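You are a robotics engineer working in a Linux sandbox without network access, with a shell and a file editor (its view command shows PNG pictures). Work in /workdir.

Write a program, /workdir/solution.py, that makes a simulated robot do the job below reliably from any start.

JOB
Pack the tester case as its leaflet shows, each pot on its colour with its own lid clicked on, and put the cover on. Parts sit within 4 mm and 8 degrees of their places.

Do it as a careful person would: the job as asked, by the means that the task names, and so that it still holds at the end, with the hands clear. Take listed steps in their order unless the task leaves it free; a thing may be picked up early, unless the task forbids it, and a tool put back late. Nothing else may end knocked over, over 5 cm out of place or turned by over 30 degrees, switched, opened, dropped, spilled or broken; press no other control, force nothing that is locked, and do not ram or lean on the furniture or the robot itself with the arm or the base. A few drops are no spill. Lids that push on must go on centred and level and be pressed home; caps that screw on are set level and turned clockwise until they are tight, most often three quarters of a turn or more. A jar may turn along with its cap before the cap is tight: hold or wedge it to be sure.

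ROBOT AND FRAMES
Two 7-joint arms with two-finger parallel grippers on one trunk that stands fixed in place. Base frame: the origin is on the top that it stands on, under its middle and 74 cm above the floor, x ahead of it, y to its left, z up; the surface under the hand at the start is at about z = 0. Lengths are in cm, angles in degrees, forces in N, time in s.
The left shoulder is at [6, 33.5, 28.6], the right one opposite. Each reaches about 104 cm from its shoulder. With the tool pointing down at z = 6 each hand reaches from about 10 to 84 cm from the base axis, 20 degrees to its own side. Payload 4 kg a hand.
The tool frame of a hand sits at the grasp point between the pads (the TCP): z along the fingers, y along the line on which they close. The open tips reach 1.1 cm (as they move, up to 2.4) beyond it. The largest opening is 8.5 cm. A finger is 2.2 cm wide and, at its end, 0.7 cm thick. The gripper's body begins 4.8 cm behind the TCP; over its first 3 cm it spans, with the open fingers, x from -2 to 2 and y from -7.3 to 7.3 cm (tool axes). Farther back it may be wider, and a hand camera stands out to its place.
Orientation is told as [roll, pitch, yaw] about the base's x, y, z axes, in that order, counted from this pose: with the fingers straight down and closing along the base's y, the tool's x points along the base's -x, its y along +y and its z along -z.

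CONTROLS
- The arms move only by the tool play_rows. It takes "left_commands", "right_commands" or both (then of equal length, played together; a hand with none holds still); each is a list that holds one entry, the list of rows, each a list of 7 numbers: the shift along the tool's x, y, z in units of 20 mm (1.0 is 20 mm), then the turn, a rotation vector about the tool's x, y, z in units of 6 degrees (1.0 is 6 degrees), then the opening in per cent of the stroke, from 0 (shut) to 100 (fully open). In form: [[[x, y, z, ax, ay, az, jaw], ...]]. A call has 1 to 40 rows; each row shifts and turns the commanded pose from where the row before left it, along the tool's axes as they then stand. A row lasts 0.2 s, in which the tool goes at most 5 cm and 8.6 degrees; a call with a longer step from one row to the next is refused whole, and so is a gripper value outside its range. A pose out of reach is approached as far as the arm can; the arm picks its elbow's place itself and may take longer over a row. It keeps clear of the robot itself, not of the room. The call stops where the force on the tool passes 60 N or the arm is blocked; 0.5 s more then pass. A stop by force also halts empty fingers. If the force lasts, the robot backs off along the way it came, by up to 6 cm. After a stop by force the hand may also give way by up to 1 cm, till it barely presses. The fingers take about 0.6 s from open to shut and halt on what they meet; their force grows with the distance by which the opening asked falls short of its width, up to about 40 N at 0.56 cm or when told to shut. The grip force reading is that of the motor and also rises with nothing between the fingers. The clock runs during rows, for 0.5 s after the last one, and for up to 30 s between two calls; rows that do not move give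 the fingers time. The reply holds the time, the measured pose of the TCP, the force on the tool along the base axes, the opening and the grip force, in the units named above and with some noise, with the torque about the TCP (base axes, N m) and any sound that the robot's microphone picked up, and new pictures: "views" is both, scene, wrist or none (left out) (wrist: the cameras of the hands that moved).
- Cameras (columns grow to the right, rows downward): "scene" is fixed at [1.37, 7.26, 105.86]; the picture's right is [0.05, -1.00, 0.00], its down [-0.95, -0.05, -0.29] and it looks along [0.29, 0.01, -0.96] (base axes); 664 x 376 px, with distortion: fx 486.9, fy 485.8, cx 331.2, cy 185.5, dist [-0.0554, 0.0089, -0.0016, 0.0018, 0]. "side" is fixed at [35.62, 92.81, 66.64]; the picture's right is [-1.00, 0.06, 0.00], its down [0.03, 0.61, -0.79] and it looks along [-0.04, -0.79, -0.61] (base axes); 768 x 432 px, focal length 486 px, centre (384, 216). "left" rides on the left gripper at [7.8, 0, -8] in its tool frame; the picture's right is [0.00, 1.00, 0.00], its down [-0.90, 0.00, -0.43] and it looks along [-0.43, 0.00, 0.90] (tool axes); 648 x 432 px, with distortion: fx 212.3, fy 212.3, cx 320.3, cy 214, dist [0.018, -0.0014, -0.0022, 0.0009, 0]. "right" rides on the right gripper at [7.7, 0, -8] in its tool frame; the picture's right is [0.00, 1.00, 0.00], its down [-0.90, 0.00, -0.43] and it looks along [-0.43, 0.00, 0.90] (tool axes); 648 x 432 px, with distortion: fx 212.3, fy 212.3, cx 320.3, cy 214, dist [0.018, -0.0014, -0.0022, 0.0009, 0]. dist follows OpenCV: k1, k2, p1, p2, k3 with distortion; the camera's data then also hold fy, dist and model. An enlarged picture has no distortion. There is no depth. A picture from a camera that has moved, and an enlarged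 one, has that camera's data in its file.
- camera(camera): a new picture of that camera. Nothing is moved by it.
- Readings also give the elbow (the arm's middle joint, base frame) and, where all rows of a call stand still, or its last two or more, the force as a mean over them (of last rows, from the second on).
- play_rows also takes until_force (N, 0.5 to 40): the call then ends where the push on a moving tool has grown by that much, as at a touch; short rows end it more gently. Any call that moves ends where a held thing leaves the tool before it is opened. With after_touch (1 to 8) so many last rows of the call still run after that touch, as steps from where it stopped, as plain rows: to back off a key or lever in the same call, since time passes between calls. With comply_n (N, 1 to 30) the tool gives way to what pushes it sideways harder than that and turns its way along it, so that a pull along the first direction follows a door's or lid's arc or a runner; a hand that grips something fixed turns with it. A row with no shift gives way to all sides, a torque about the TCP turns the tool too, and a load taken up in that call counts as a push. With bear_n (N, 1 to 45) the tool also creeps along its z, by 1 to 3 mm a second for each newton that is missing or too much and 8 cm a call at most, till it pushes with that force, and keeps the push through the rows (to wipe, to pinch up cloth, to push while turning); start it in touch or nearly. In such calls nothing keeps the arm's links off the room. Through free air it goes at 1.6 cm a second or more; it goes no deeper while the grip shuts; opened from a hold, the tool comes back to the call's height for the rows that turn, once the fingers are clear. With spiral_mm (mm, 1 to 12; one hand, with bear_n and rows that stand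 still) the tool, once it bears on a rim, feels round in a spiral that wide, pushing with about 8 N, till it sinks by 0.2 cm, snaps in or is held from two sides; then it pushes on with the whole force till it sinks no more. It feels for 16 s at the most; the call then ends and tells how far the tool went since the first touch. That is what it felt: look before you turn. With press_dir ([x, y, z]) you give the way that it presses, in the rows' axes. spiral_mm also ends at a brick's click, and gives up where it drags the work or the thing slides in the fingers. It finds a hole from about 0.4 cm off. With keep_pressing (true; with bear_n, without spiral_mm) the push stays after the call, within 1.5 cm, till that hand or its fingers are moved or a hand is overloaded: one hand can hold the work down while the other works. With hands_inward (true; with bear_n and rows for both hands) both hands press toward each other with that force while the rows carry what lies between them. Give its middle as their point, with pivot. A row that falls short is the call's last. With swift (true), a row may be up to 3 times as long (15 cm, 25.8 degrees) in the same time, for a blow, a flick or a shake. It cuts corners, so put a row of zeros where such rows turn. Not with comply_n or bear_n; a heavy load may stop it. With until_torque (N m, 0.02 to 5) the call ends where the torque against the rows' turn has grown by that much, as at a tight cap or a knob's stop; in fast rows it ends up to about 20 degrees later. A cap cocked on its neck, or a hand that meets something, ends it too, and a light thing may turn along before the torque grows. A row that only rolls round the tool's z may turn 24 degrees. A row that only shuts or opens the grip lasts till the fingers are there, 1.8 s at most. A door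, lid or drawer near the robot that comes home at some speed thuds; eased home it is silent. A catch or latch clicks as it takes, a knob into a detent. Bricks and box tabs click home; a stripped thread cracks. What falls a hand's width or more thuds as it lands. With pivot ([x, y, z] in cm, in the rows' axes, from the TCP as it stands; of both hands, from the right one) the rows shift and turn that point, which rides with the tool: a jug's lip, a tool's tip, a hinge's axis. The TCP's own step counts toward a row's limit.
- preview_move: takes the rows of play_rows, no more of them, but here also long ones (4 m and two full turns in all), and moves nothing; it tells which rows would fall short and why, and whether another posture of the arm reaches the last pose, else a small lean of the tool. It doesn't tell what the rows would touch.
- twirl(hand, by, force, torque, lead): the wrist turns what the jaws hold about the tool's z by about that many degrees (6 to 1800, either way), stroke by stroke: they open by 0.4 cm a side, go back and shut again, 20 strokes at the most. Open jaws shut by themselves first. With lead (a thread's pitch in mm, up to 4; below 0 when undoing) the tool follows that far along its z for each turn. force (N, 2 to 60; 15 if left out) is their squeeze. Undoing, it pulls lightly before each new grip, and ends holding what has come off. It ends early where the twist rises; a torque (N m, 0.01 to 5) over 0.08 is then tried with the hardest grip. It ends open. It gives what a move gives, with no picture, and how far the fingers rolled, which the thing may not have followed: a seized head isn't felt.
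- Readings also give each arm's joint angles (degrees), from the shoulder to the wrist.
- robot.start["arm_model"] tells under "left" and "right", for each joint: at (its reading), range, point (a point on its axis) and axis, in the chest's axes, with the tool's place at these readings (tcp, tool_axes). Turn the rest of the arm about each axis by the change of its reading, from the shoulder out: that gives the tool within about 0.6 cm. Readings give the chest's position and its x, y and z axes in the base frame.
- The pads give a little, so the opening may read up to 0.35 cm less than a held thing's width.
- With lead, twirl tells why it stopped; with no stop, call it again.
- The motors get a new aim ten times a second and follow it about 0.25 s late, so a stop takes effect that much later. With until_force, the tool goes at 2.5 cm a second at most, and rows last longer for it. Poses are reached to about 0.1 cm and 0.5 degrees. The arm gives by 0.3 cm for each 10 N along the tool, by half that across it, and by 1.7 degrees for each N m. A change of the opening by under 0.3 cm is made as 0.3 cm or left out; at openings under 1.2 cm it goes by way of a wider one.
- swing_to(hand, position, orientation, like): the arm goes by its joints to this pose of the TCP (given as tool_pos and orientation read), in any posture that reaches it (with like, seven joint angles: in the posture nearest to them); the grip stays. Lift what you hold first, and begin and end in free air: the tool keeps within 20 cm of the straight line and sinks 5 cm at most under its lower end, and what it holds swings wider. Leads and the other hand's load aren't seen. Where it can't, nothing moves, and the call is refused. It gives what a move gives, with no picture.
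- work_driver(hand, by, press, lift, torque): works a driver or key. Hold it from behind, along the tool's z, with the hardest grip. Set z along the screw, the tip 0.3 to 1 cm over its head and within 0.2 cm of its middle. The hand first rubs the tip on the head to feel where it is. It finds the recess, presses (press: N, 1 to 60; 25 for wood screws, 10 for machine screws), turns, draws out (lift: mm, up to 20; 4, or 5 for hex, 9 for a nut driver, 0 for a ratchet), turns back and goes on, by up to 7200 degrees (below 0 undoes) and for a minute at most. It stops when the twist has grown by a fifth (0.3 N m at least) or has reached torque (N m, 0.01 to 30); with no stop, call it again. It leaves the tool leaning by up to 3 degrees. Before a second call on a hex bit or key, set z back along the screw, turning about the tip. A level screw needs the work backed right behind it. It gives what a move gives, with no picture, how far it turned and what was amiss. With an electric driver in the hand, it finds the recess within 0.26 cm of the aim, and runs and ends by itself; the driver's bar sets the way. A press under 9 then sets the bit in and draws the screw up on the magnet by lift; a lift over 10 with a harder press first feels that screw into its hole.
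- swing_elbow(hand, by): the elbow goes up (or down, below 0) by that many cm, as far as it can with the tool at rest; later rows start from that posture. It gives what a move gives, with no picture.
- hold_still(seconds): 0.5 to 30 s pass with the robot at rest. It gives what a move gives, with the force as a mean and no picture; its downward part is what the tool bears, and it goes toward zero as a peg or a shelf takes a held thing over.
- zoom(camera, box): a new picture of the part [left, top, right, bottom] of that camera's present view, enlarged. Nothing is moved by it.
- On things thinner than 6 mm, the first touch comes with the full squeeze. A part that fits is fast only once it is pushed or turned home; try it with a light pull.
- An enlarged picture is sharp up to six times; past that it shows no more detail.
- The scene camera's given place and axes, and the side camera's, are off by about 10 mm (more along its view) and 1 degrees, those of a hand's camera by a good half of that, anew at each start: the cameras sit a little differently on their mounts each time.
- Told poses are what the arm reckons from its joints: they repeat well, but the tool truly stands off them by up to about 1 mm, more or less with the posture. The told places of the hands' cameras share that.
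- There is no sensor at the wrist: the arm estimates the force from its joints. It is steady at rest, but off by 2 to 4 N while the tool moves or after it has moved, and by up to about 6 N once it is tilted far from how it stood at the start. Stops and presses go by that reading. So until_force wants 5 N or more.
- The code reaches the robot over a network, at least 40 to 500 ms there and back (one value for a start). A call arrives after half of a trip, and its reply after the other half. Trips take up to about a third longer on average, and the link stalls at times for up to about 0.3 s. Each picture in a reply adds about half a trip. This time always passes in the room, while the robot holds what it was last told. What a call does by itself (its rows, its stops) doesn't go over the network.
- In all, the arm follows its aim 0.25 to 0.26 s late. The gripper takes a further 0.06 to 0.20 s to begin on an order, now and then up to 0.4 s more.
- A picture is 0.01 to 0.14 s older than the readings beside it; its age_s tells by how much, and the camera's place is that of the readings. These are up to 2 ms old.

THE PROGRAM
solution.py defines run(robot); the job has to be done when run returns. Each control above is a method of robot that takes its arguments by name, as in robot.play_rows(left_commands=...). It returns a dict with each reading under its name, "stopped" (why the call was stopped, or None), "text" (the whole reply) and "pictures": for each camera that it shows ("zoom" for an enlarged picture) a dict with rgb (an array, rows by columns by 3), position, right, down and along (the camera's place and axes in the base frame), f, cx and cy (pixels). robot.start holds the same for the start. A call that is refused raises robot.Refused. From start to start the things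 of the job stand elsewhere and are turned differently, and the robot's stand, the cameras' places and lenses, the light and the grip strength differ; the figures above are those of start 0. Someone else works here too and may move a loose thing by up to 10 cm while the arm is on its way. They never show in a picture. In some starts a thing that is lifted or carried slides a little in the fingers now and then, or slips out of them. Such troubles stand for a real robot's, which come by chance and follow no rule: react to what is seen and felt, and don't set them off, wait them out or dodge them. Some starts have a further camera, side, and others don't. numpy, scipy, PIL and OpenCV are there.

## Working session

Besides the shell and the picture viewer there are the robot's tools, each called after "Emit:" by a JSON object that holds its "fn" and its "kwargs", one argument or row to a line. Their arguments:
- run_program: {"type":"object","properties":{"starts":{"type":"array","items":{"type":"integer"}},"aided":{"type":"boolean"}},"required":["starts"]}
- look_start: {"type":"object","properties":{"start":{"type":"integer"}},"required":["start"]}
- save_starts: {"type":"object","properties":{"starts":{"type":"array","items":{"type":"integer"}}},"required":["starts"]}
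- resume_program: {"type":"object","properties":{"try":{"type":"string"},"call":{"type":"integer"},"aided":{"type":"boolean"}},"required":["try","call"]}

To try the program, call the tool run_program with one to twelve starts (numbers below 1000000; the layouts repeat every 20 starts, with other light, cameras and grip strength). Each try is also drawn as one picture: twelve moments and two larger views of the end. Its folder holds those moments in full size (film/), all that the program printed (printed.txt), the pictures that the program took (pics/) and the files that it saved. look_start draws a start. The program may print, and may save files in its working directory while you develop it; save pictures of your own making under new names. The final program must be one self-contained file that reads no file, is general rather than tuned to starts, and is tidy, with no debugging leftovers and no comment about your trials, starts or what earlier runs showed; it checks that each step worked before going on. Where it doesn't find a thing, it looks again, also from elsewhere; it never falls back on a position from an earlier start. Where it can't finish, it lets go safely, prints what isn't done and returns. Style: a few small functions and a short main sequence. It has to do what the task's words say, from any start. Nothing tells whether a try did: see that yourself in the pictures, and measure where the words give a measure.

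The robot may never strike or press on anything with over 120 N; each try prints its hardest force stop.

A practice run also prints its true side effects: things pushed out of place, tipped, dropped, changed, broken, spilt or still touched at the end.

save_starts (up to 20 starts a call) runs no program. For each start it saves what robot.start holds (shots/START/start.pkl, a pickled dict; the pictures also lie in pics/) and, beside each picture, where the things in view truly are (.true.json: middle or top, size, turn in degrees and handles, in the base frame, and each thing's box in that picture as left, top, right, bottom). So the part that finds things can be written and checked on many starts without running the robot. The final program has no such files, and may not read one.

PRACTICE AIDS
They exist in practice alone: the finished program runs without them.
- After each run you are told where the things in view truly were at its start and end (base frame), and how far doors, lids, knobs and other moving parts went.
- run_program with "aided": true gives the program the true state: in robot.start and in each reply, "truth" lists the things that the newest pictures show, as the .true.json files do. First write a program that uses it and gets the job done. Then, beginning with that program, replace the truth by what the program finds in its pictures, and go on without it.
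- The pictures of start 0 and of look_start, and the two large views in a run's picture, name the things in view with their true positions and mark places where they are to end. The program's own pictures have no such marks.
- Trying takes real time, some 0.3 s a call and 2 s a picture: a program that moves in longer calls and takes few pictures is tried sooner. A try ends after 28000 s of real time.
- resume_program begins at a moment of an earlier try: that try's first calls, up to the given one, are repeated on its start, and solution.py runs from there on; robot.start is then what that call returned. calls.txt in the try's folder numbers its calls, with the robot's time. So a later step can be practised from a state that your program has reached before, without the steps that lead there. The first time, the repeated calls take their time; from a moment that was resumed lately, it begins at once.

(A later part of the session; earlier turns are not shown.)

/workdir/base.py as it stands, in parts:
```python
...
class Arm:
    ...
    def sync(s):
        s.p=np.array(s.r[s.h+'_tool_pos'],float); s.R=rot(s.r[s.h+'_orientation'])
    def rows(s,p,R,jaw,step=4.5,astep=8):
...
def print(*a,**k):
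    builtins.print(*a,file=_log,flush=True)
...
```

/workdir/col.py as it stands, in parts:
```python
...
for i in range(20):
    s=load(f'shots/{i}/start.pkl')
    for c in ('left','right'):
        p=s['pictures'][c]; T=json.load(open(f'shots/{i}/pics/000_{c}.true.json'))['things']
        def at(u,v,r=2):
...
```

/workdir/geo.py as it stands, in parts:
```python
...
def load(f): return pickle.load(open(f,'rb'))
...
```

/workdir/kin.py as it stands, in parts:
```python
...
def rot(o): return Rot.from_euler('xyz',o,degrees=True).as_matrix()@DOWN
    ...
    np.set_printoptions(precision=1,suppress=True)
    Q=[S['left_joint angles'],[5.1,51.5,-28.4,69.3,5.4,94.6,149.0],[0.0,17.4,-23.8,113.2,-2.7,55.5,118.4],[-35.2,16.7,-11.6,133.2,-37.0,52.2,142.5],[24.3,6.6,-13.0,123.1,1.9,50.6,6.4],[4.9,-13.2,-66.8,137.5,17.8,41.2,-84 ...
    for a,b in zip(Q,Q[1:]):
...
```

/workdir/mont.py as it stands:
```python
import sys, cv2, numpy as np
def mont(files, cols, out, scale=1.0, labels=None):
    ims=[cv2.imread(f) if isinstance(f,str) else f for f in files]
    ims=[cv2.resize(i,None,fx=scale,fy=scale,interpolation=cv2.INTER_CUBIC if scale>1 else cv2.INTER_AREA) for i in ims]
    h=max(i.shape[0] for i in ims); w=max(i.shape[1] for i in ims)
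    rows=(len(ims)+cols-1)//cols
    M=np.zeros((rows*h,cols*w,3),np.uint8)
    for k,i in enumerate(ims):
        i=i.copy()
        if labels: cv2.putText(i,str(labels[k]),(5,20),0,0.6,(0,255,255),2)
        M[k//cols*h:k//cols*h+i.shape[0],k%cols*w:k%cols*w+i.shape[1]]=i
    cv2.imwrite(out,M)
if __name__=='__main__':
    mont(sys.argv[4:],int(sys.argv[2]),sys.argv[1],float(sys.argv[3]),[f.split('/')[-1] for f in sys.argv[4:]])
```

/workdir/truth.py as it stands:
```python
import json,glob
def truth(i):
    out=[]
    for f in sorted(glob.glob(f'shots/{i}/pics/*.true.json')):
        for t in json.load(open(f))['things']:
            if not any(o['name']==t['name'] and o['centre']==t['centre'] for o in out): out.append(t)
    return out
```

View /workdir/tmp/m.png

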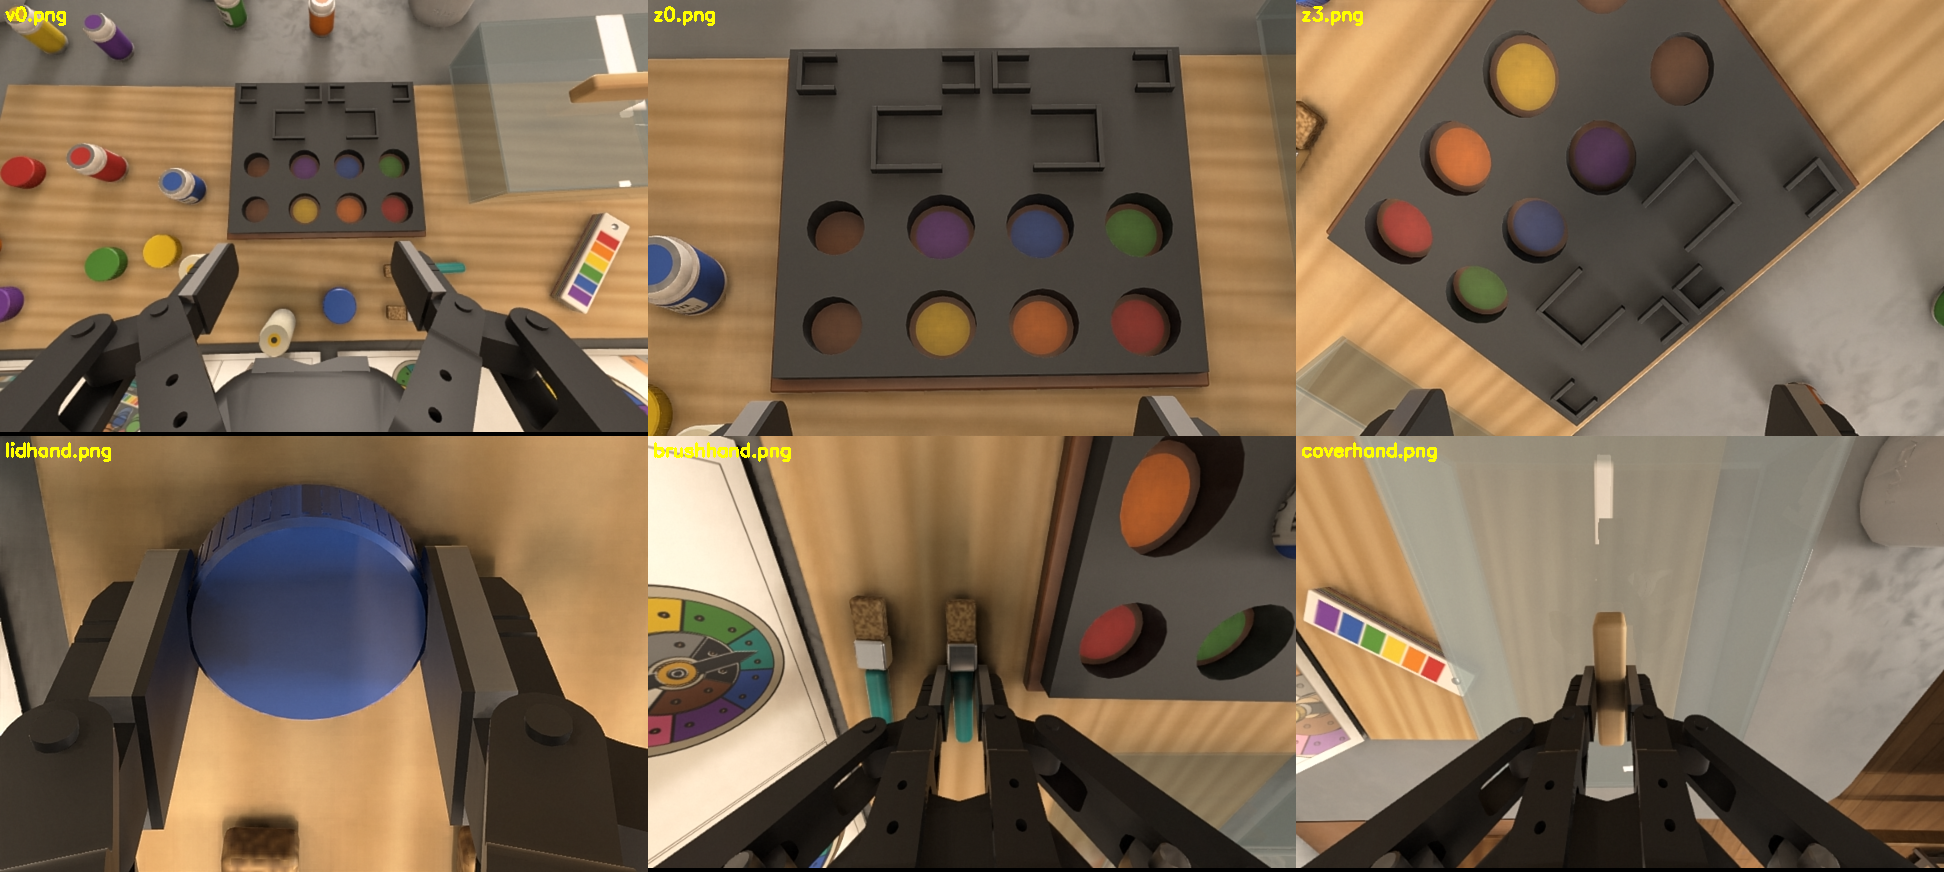

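```bash
cd /workdir; python - <<'E'
import cv2, numpy as np, pickle
from truth import *
from mont import *
ims=[]
C={'red':(0,0,220),'orange':(0,140,255),'yellow':(0,220,220),'green':(0,170,0),'blue':(220,80,0),'purple':(180,0,140)}
for i in range(20):
    im=np.full((300,480,3),235,np.uint8); s=3.6
    P=lambda x,y:(int(240-y*s),int(250-x*s))
    cv2.circle(im,P(0,0),int(5*s),(90,90,90),-1)
    for y in (33,-33): cv2.circle(im,P(6,y),int(7*s),(150,150,150),-1)
    for t in truth(i):
        x,y,z=t['centre']; n=t['name']
        if 'tester' in n or 'lid' in n:
            cv2.circle(im,P(x,y),int(1.9*s),C[n.split()[0]],-1 if 'lid' in n else 2)
        elif 'roller' in n: cv2.circle(im,P(x,y),int(1.5*s),(0,0,0),1)
        else:
            b=cv2.boxPoints(((x,y),tuple(t['size'][:2]),t['yaw'])); cv2.polylines(im,[np.array([P(*q) for q in b])],True,(0,0,0),1)
        if t['tilt']>2: cv2.putText(im,str(t['tilt']),P(x,y-2),0,.4,(0,0,255),1)
    S=pickle.load(open(f'shots/{i}/start.pkl','rb'))
    for h in('left','right'):
        cv2.drawMarker(im,P(*S[h+'_tool_pos'][:2]),(255,0,255),0,10); cv2.drawMarker(im,P(*S[h+'_elbow'][:2]),(0,100,0),1,10)
    cv2.rectangle(im,(0,0),(479,299),(0,0,0),1)
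    ims.append(im)
    print(i,[S[h+'_tool_pos'] for h in('left','right')],[S[h+'_orientation'] for h in('left','right')],[np.round(S[h+'_joint angles']).astype(int).tolist() for h in('left','right')],list(S['pictures']))
mont(ims,4,'tmp/m.png',1,list(range(20)))
mont([f'shots/{i}/pics/000_left.png' for i in range(20)],4,'tmp/m2.png',.75,list(range(20)))
E
```

```text
0 [[43.65, 14.42, 32.04], [41.25, -20.31, 31.15]] [[0.0, 0.0, 0.0], [0.0, 0.0, 0.0]] [[4, 18, -30, 85, 9, 79, 145], [-17, 14, -47, 94, 11, 76, 149]] ['scene', 'right', 'left', 'side']
1 [[37.0, 7.06, 33.97], [47.62, -34.51, 35.19]] [[-0.1, -0.1, 0.1], [0.0, 0.0, 0.0]] [[-2, 23, -63, 84, 20, 85, 120], [42, 22, 66, 83, -20, 88, -157]] ['scene', 'right', 'left', 'side']
2 [[36.84, 7.46, 35.19], [54.68, -41.37, 26.23]] [[0.0, 0.0, 0.0], [0.0, -0.1, 0.0]] [[27, 13, -16, 84, 4, 84, 137], [21, 33, 53, 81, -27, 79, -148]] ['scene', 'right', 'left', 'side']
3 [[45.67, 5.19, 27.11], [52.59, -40.23, 28.31]] [[0.0, 0.0, 0.1], [0.1, 0.0, 0.0]] [[23, 27, -20, 79, 9, 75, 137], [27, 31, 60, 83, -27, 81, -147]] ['scene', 'right', 'left', 'side']
4 [[42.35, 17.97, 28.17], [40.07, -22.49, 28.1]] [[0.0, 0.0, 0.1], [0.0, -0.1, 0.2]] [[-7, 17, -38, 95, 11, 72, 146], [-16, 12, -39, 101, 8, 70, 155]] ['scene', 'right', 'left', 'side']
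5 [[43.33, 15.38, 30.72], [43.72, -32.29, 27.07]] [[0.2, 0.0, 0.1], [0.0, -0.1, 0.1]] [[-2, 19, -37, 88, 12, 77, 143], [-128, -47, -77, 99, -46, 93, -127]] ['scene', 'right', 'left', 'side']
6 [[44.5, 11.61, 31.86], [54.16, -34.35, 28.41]] [[0.0, 0.0, 0.1], [0.0, -0.1, 0.0]] [[4, 22, -38, 81, 14, 81, 138], [30, 31, 54, 80, -25, 81, -157]] ['scene', 'right', 'left', 'side']
7 [[44.78, 10.43, 30.91], [41.52, -19.72, 29.73]] [[0.0, -0.1, 0.0], [0.0, 0.1, 0.3]] [[8, 23, -33, 81, 12, 79, 139], [-16, 16, -46, 95, 12, 74, 148]] ['scene', 'right', 'left', 'side']
8 [[57.54, 8.17, 27.51], [45.88, -29.16, 28.4]] [[-0.1, -0.2, 0.1], [0.0, 0.0, 0.0]] [[11, 42, -34, 57, 22, 86, 141], [-26, 19, -42, 93, 13, 73, 161]] ['scene', 'right', 'left', 'side']
9 [[42.63, 17.18, 28.18], [42.7, -17.12, 30.21]] [[0.0, 0.0, 0.0], [0.0, 0.0, -0.1]] [[-4, 18, -36, 94, 11, 72, 146], [-10, 18, -45, 91, 13, 76, 143]] ['scene', 'right', 'left', 'side']
10 [[36.85, 7.67, 33.42], [48.49, -39.71, 25.14]] [[0.0, 0.0, 0.1], [0.1, 0.0, 0.0]] [[27, 13, -16, 87, 4, 80, 137], [27, 25, 53, 95, -21, 71, -150]] ['scene', 'right', 'left', 'side']
11 [[45.95, 2.45, 36.19], [37.59, -26.4, 32.57]] [[-0.1, -0.2, 0.0], [0.0, 0.0, 0.1]] [[27, 28, -18, 61, 8, 92, 137], [-109, -42, -66, 99, -38, 98, -137]] ['scene', 'right', 'left', 'side']
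12 [[43.13, 15.84, 26.09], [42.39, -17.81, 35.13]] [[0.0, 0.0, 0.0], [0.0, -0.1, 0.0]] [[0, 20, -33, 95, 11, 69, 144], [-12, 16, -46, 84, 12, 84, 145]] ['scene', 'right', 'left', 'side']
13 [[43.59, 14.57, 29.02], [40.17, -22.32, 35.32]] [[-0.1, 0.1, -0.2], [0.0, -0.1, 0.0]] [[-1, 20, -37, 89, 12, 75, 142], [-19, 10, -43, 90, 7, 83, 156]] ['scene', 'right', 'left', 'side']
14 [[45.74, 4.61, 26.87], [43.25, -45.45, 35.09]] [[0.0, 0.0, 0.0], [-0.1, -0.1, 0.0]] [[23, 28, -20, 79, 9, 75, 137], [24, 14, 56, 87, -12, 84, -148]] ['scene', 'right', 'left', 'side']
15 [[45.1, -8.78, 30.91], [45.88, -51.65, 25.42]] [[0.0, 0.1, 0.0], [0.0, 0.1, 0.2]] [[51, 38, 10, 52, -6, 90, 137], [2, 23, 39, 92, -15, 70, -140]] ['scene', 'right', 'left', 'side']
16 [[53.92, 6.59, 34.82], [43.98, -31.88, 26.89]] [[0.0, 0.0, 0.1], [0.0, -0.1, 0.1]] [[19, 35, -22, 52, 12, 95, 144], [-128, -49, -76, 99, -47, 94, -127]] ['scene', 'right', 'left', 'side']
17 [[43.56, 14.79, 35.63], [49.24, -33.93, 29.76]] [[0.0, 0.0, 0.1], [-0.1, -0.1, 0.1]] [[0, 18, -36, 80, 10, 86, 144], [44, 29, 71, 89, -27, 82, -151]] ['scene', 'right', 'left', 'side']
18 [[53.51, -9.49, 26.53], [41.14, -50.37, 29.87]] [[0.0, 0.0, 0.0], [0.0, -0.1, 0.0]] [[37, 51, -16, 35, 13, 94, 134], [4, 14, 38, 95, -9, 74, -144]] ['scene', 'right', 'left', 'side']
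19 [[44.66, 10.93, 28.24], [54.11, -31.73, 26.84]] [[0.1, 0.0, 0.0], [0.0, -0.1, 0.1]] [[9, 23, -30, 86, 12, 75, 140], [40, 37, 68, 83, -34, 83, -151]] ['scene', 'right', 'left', 'side']
```

View /workdir/tmp/m.png

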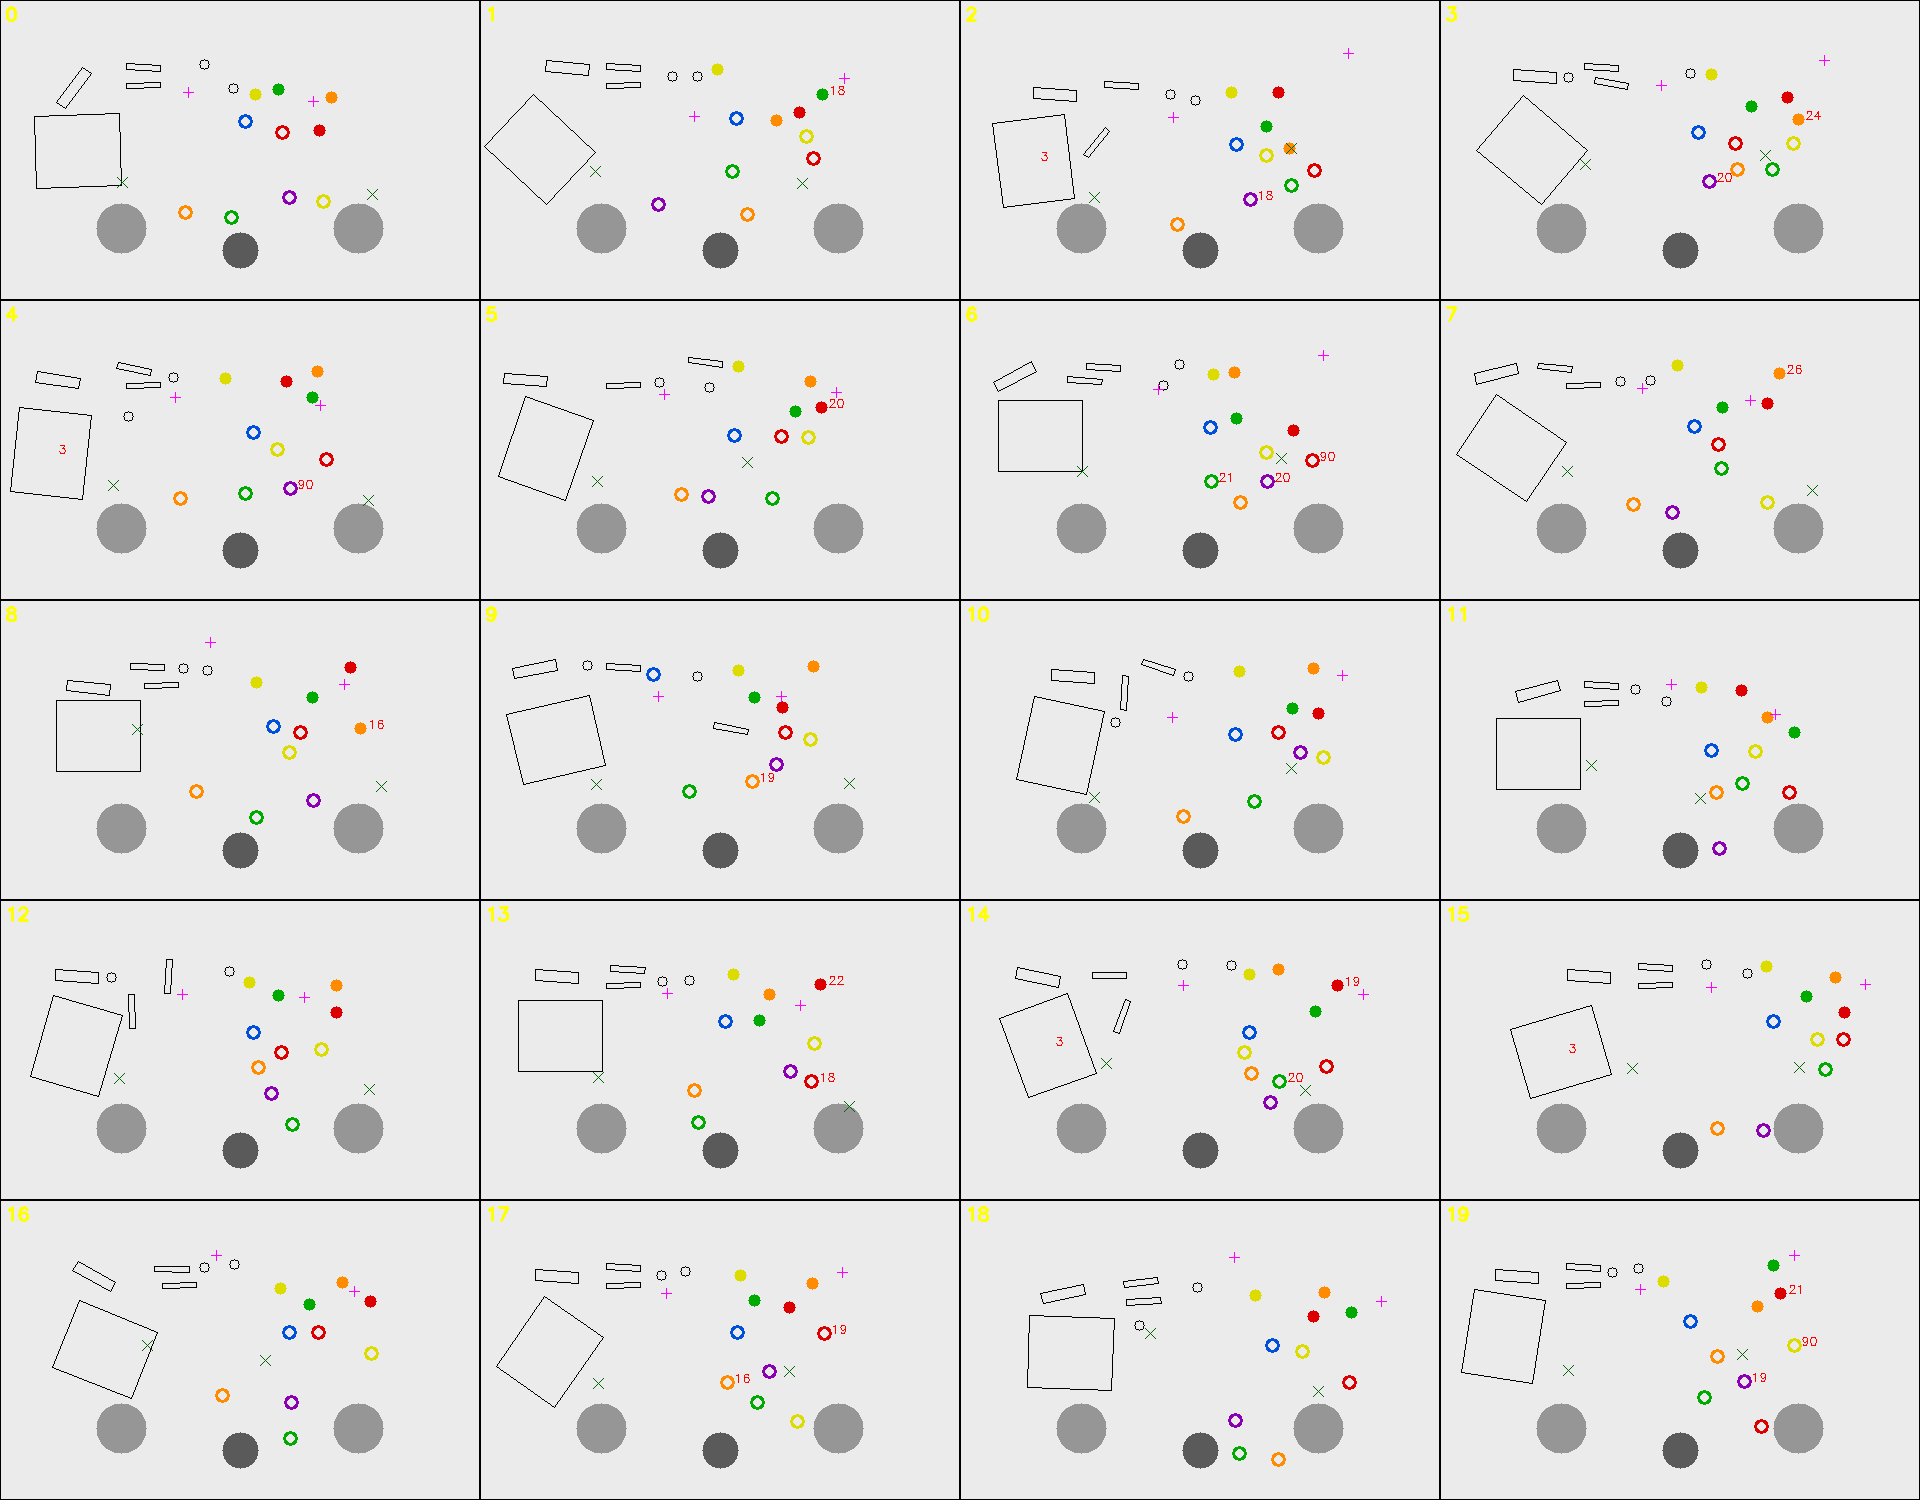

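View /workdir/tmp/m2.png

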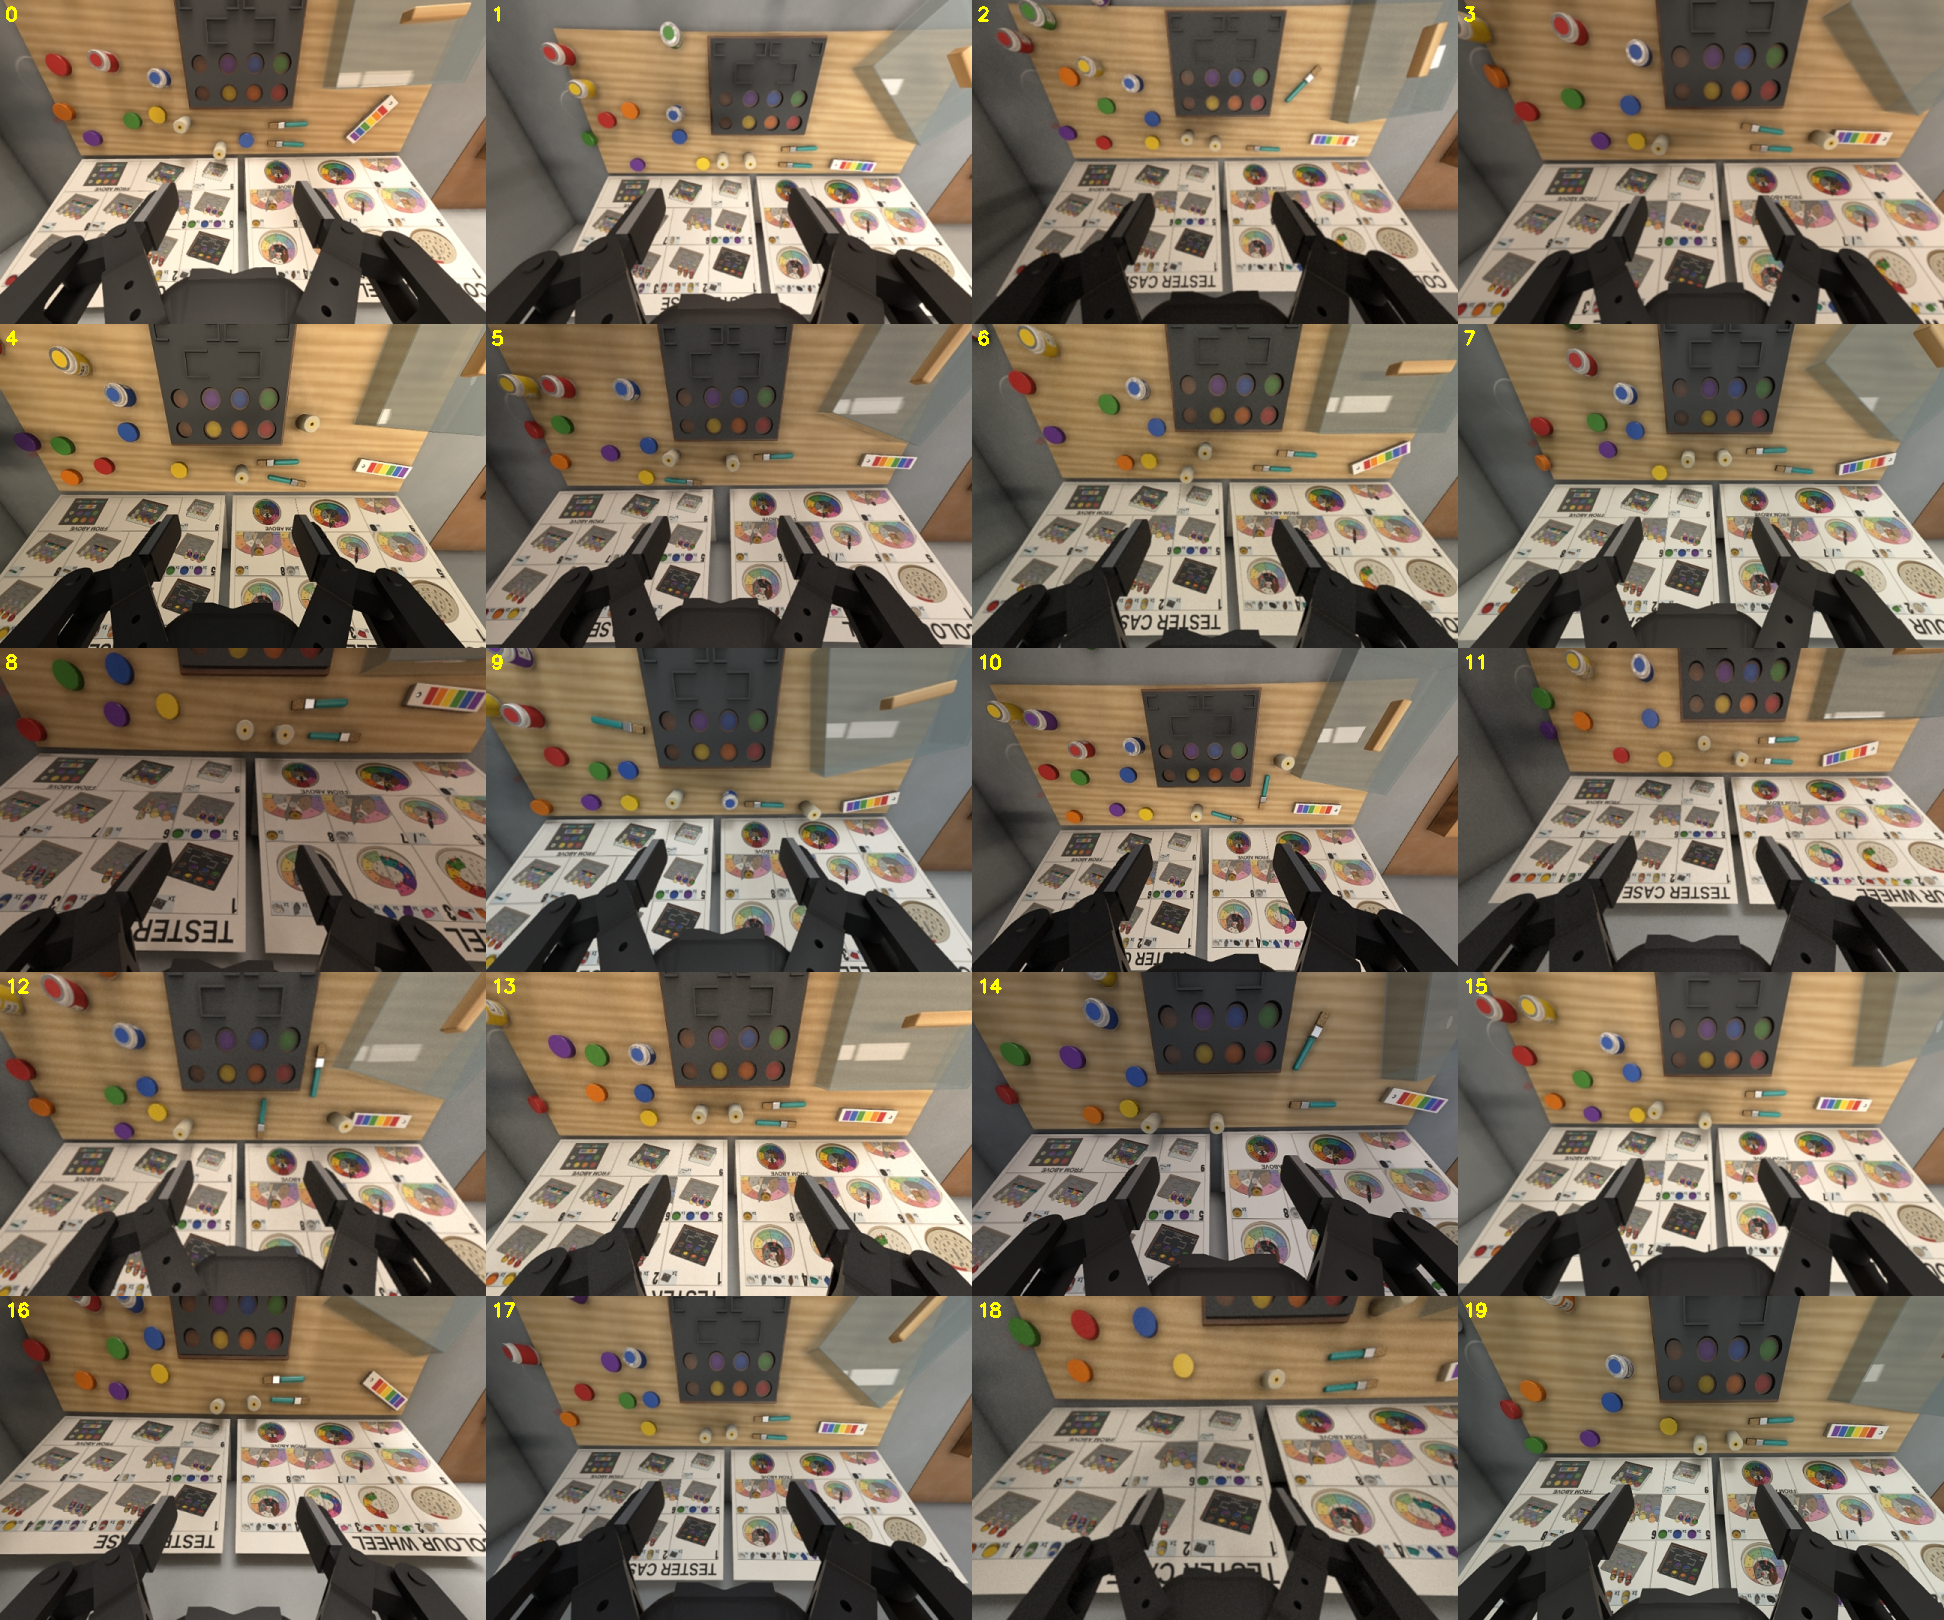

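```bash
cd /workdir; python - <<'E'
import numpy as np, pickle
from kin import rot
np.set_printoptions(precision=2,suppress=True,linewidth=200)
for i in range(20):
    S=pickle.load(open(f'shots/{i}/start.pkl','rb'))
    o=[]
    for h in('left','right'):
        p=S['pictures'][h]; R=rot(S[h+'_orientation'])
        o+=[R.T@(p['position']-S[h+'_tool_pos']),R.T@p['along'],p['f'],p['rgb'].shape[:2]]
    print(i,*o,S['pictures']['left'].get('dist'))
E
cat runs/007_start0/log.txt | cut -c1-260 | head -60
```

```text
0 [ 7.85  0.05 -7.94] [-0.43  0.    0.9 ] 212.3 (432, 648) [ 7.72 -0.06 -7.98] [-0.43  0.    0.9 ] 212.3 (432, 648) [ 0.02 -0.   -0.    0.    0.  ]
1 [ 7.75 -0.1  -7.98] [-0.43  0.    0.9 ] 212.3 (432, 648) [ 7.66 -0.01 -7.98] [-0.43  0.    0.9 ] 212.3 (432, 648) [ 0.02 -0.   -0.    0.    0.  ]
2 [ 7.71 -0.08 -8.01] [-0.43 -0.    0.9 ] 212.3 (432, 648) [ 7.65  0.03 -8.01] [-0.43 -0.    0.9 ] 212.3 (432, 648) [ 0.02 -0.   -0.    0.    0.  ]
3 [ 7.68  0.08 -8.02] [-0.43 -0.    0.9 ] 212.3 (432, 648) [ 7.71 -0.05 -7.99] [-0.43  0.    0.9 ] 212.3 (432, 648) [ 0.02 -0.   -0.    0.    0.  ]
4 [ 7.77 -0.08 -7.99] [-0.43  0.    0.9 ] 212.3 (432, 648) [ 7.68 -0.02 -7.98] [-0.43  0.    0.9 ] 212.3 (432, 648) [ 0.02 -0.   -0.    0.    0.  ]
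5 [ 7.76  0.02 -8.  ] [-0.43 -0.    0.9 ] 212.3 (432, 648) [ 7.7  -0.03 -8.01] [-0.43  0.    0.9 ] 212.3 (432, 648) [ 0.02 -0.   -0.    0.    0.  ]
6 [ 7.74 -0.07 -7.98] [-0.43 -0.    0.9 ] 212.3 (432, 648) [ 7.7   0.01 -7.97] [-0.43 -0.    0.9 ] 212.3 (432, 648) [ 0.02 -0.   -0.    0.    0.  ]
7 [ 7.74  0.08 -7.99] [-0.43  0.    0.9 ] 212.3 (432, 648) [ 7.74 -0.02 -8.02] [-0.43  0.    0.9 ] 212.3 (432, 648) [ 0.02 -0.   -0.    0.    0.  ]
8 [ 7.73 -0.04 -8.  ] [-0.43  0.    0.9 ] 212.3 (432, 648) [ 7.66  0.04 -7.98] [-0.43  0.    0.9 ] 212.3 (432, 648) [ 0.02 -0.   -0.    0.    0.  ]
9 [ 7.74 -0.05 -8.  ] [-0.43  0.    0.9 ] 212.3 (432, 648) [ 7.67 -0.   -7.97] [-0.43  0.    0.9 ] 212.3 (432, 648) [ 0.02 -0.   -0.    0.    0.  ]
10 [ 7.69  0.08 -7.99] [-0.43  0.    0.9 ] 212.3 (432, 648) [ 7.73  0.   -8.01] [-0.43  0.    0.9 ] 212.3 (432, 648) [ 0.02 -0.   -0.    0.    0.  ]
11 [ 7.72 -0.07 -7.99] [-0.43  0.    0.9 ] 212.3 (432, 648) [ 7.66 -0.01 -7.99] [-0.43  0.    0.9 ] 212.3 (432, 648) [ 0.02 -0.   -0.    0.    0.  ]
12 [ 7.62  0.14 -7.99] [-0.43 -0.    0.9 ] 212.3 (432, 648) [ 7.73  0.02 -8.  ] [-0.43 -0.    0.9 ] 212.3 (432, 648) [ 0.02 -0.   -0.    0.    0.  ]
13 [ 7.77  0.03 -8.01] [-0.43 -0.    0.9 ] 212.3 (432, 648) [ 7.69 -0.04 -7.99] [-0.43 -0.    0.9 ] 212.3 (432, 648) [ 0.02 -0.   -0.    0.    0.  ]
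14 [ 7.7  -0.08 -7.97] [-0.43 -0.    0.9 ] 212.3 (432, 648) [ 7.66  0.02 -8.02] [-0.43 -0.    0.9 ] 212.3 (432, 648) [ 0.02 -0.   -0.    0.    0.  ]
15 [ 7.68 -0.08 -8.05] [-0.43  0.    0.9 ] 212.3 (432, 648) [ 7.68  0.01 -8.  ] [-0.43  0.    0.9 ] 212.3 (432, 648) [ 0.02 -0.   -0.    0.    0.  ]
16 [ 7.66  0.1  -7.99] [-0.43  0.    0.9 ] 212.3 (432, 648) [ 7.71 -0.03 -8.  ] [-0.43  0.    0.9 ] 212.3 (432, 648) [ 0.02 -0.   -0.    0.    0.  ]
17 [ 7.76  0.08 -7.99] [-0.43 -0.    0.9 ] 212.3 (432, 648) [ 7.68 -0.01 -7.98] [-0.43 -0.    0.9 ] 212.3 (432, 648) [ 0.02 -0.   -0.    0.    0.  ]
18 [ 7.62 -0.06 -8.01] [-0.43 -0.    0.9 ] 212.3 (432, 648) [ 7.7   0.02 -8.01] [-0.43 -0.    0.9 ] 212.3 (432, 648) [ 0.02 -0.   -0.    0.    0.  ]
19 [ 7.63  0.06 -8.  ] [-0.43  0.    0.9 ] 212.3 (432, 648) [ 7.69  0.03 -8.02] [-0.43  0.    0.9 ] 212.3 (432, 648) [ 0.02 -0.   -0.    0.    0.  ]
x 11.7 [52.04, 45.07, 30.07] [-57.0, 51.7, 119.0] F [0.2, -2.3, 1.0] T [0.12, 0.14, 0.24] gap 4.22 0.0 None {}
y 16.2 [52.13, 45.1, 30.08] [-66.5, -31.0, 79.3] F [-0.1, -1.3, 2.4] T [0.08, 0.18, 0.22] gap 4.22 0.1 None {}
p1 23.0 [45.1, 53.76, 23.65] [-47.7, -4.0, 154.7] F [-1.7, -3.4, 2.3] T [0.07, -0.14, -0.08] gap 8.48 0.1 None {}
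p2 26.0 [39.25, 52.31, 15.41] [-55.8, -14.8, 146.7] F [-1.7, -3.8, 3.7] T [-0.03, 0.01, -0.08] gap 8.48 0.2 None {}
28.8 [-156.0, -54.1, -86.5, 120.4, -113.4, 64.9, 172.9] [37.0, 18.0, 52.7]
[-131.0, -54.1, -56.5, 120.4, -113.4, 64.9, 172.9] 36.2 [-22.1, 27.0, -61.3, 121.9, -148.2, -48.8, 121.7] [22.88, 40.8, 66.31] [35.01, 20.02, 15.0]
[-181.0, -54.1, -116.5, 120.4, -113.4, 64.9, 172.9] 44.4 [-102.7, -55.6, -79.5, 121.9, -55.6, 80.0, 45.1] [12.7, -1.49, 51.8] [34.98, 20.02, 14.97]
10 46.4 [-103.7, -36.3, -98.8, 121.8, -42.7, 59.7, 27.9] [10.8, 8.01, 62.1] [35.01, 20.0, 15.0]
-2 47.9 [-102.6, -40.5, -94.0, 121.8, -46.2, 63.8, 32.2] [10.91, 5.61, 60.2] [35.0, 20.01, 14.98]
10 50.8 [-130.5, -17.5, -143.5, 122.5, -14.8, 44.1, -3.3] [13.19, 22.01, 68.61] [35.0, 20.0, 14.99]
-2 52.9 [-113.8, -23.8, -120.2, 122.1, -27.7, 48.7, 10.6] [11.69, 16.41, 66.8] [35.0, 20.01, 14.98]
```

```bash
cd /workdir; python mont.py tmp/m.png 2 1.2 shots/0/pics/000_side.png shots/15/pics/000_side.png shots/4/pics/000_side.png shots/18/pics/000_side.png; python mont.py tmp/m2.png 3 1 runs/003_start0/o{0,1,2,3,4,5,6}.png runs/003_start0/v{4,6}.png
```

```text
(no output)
```

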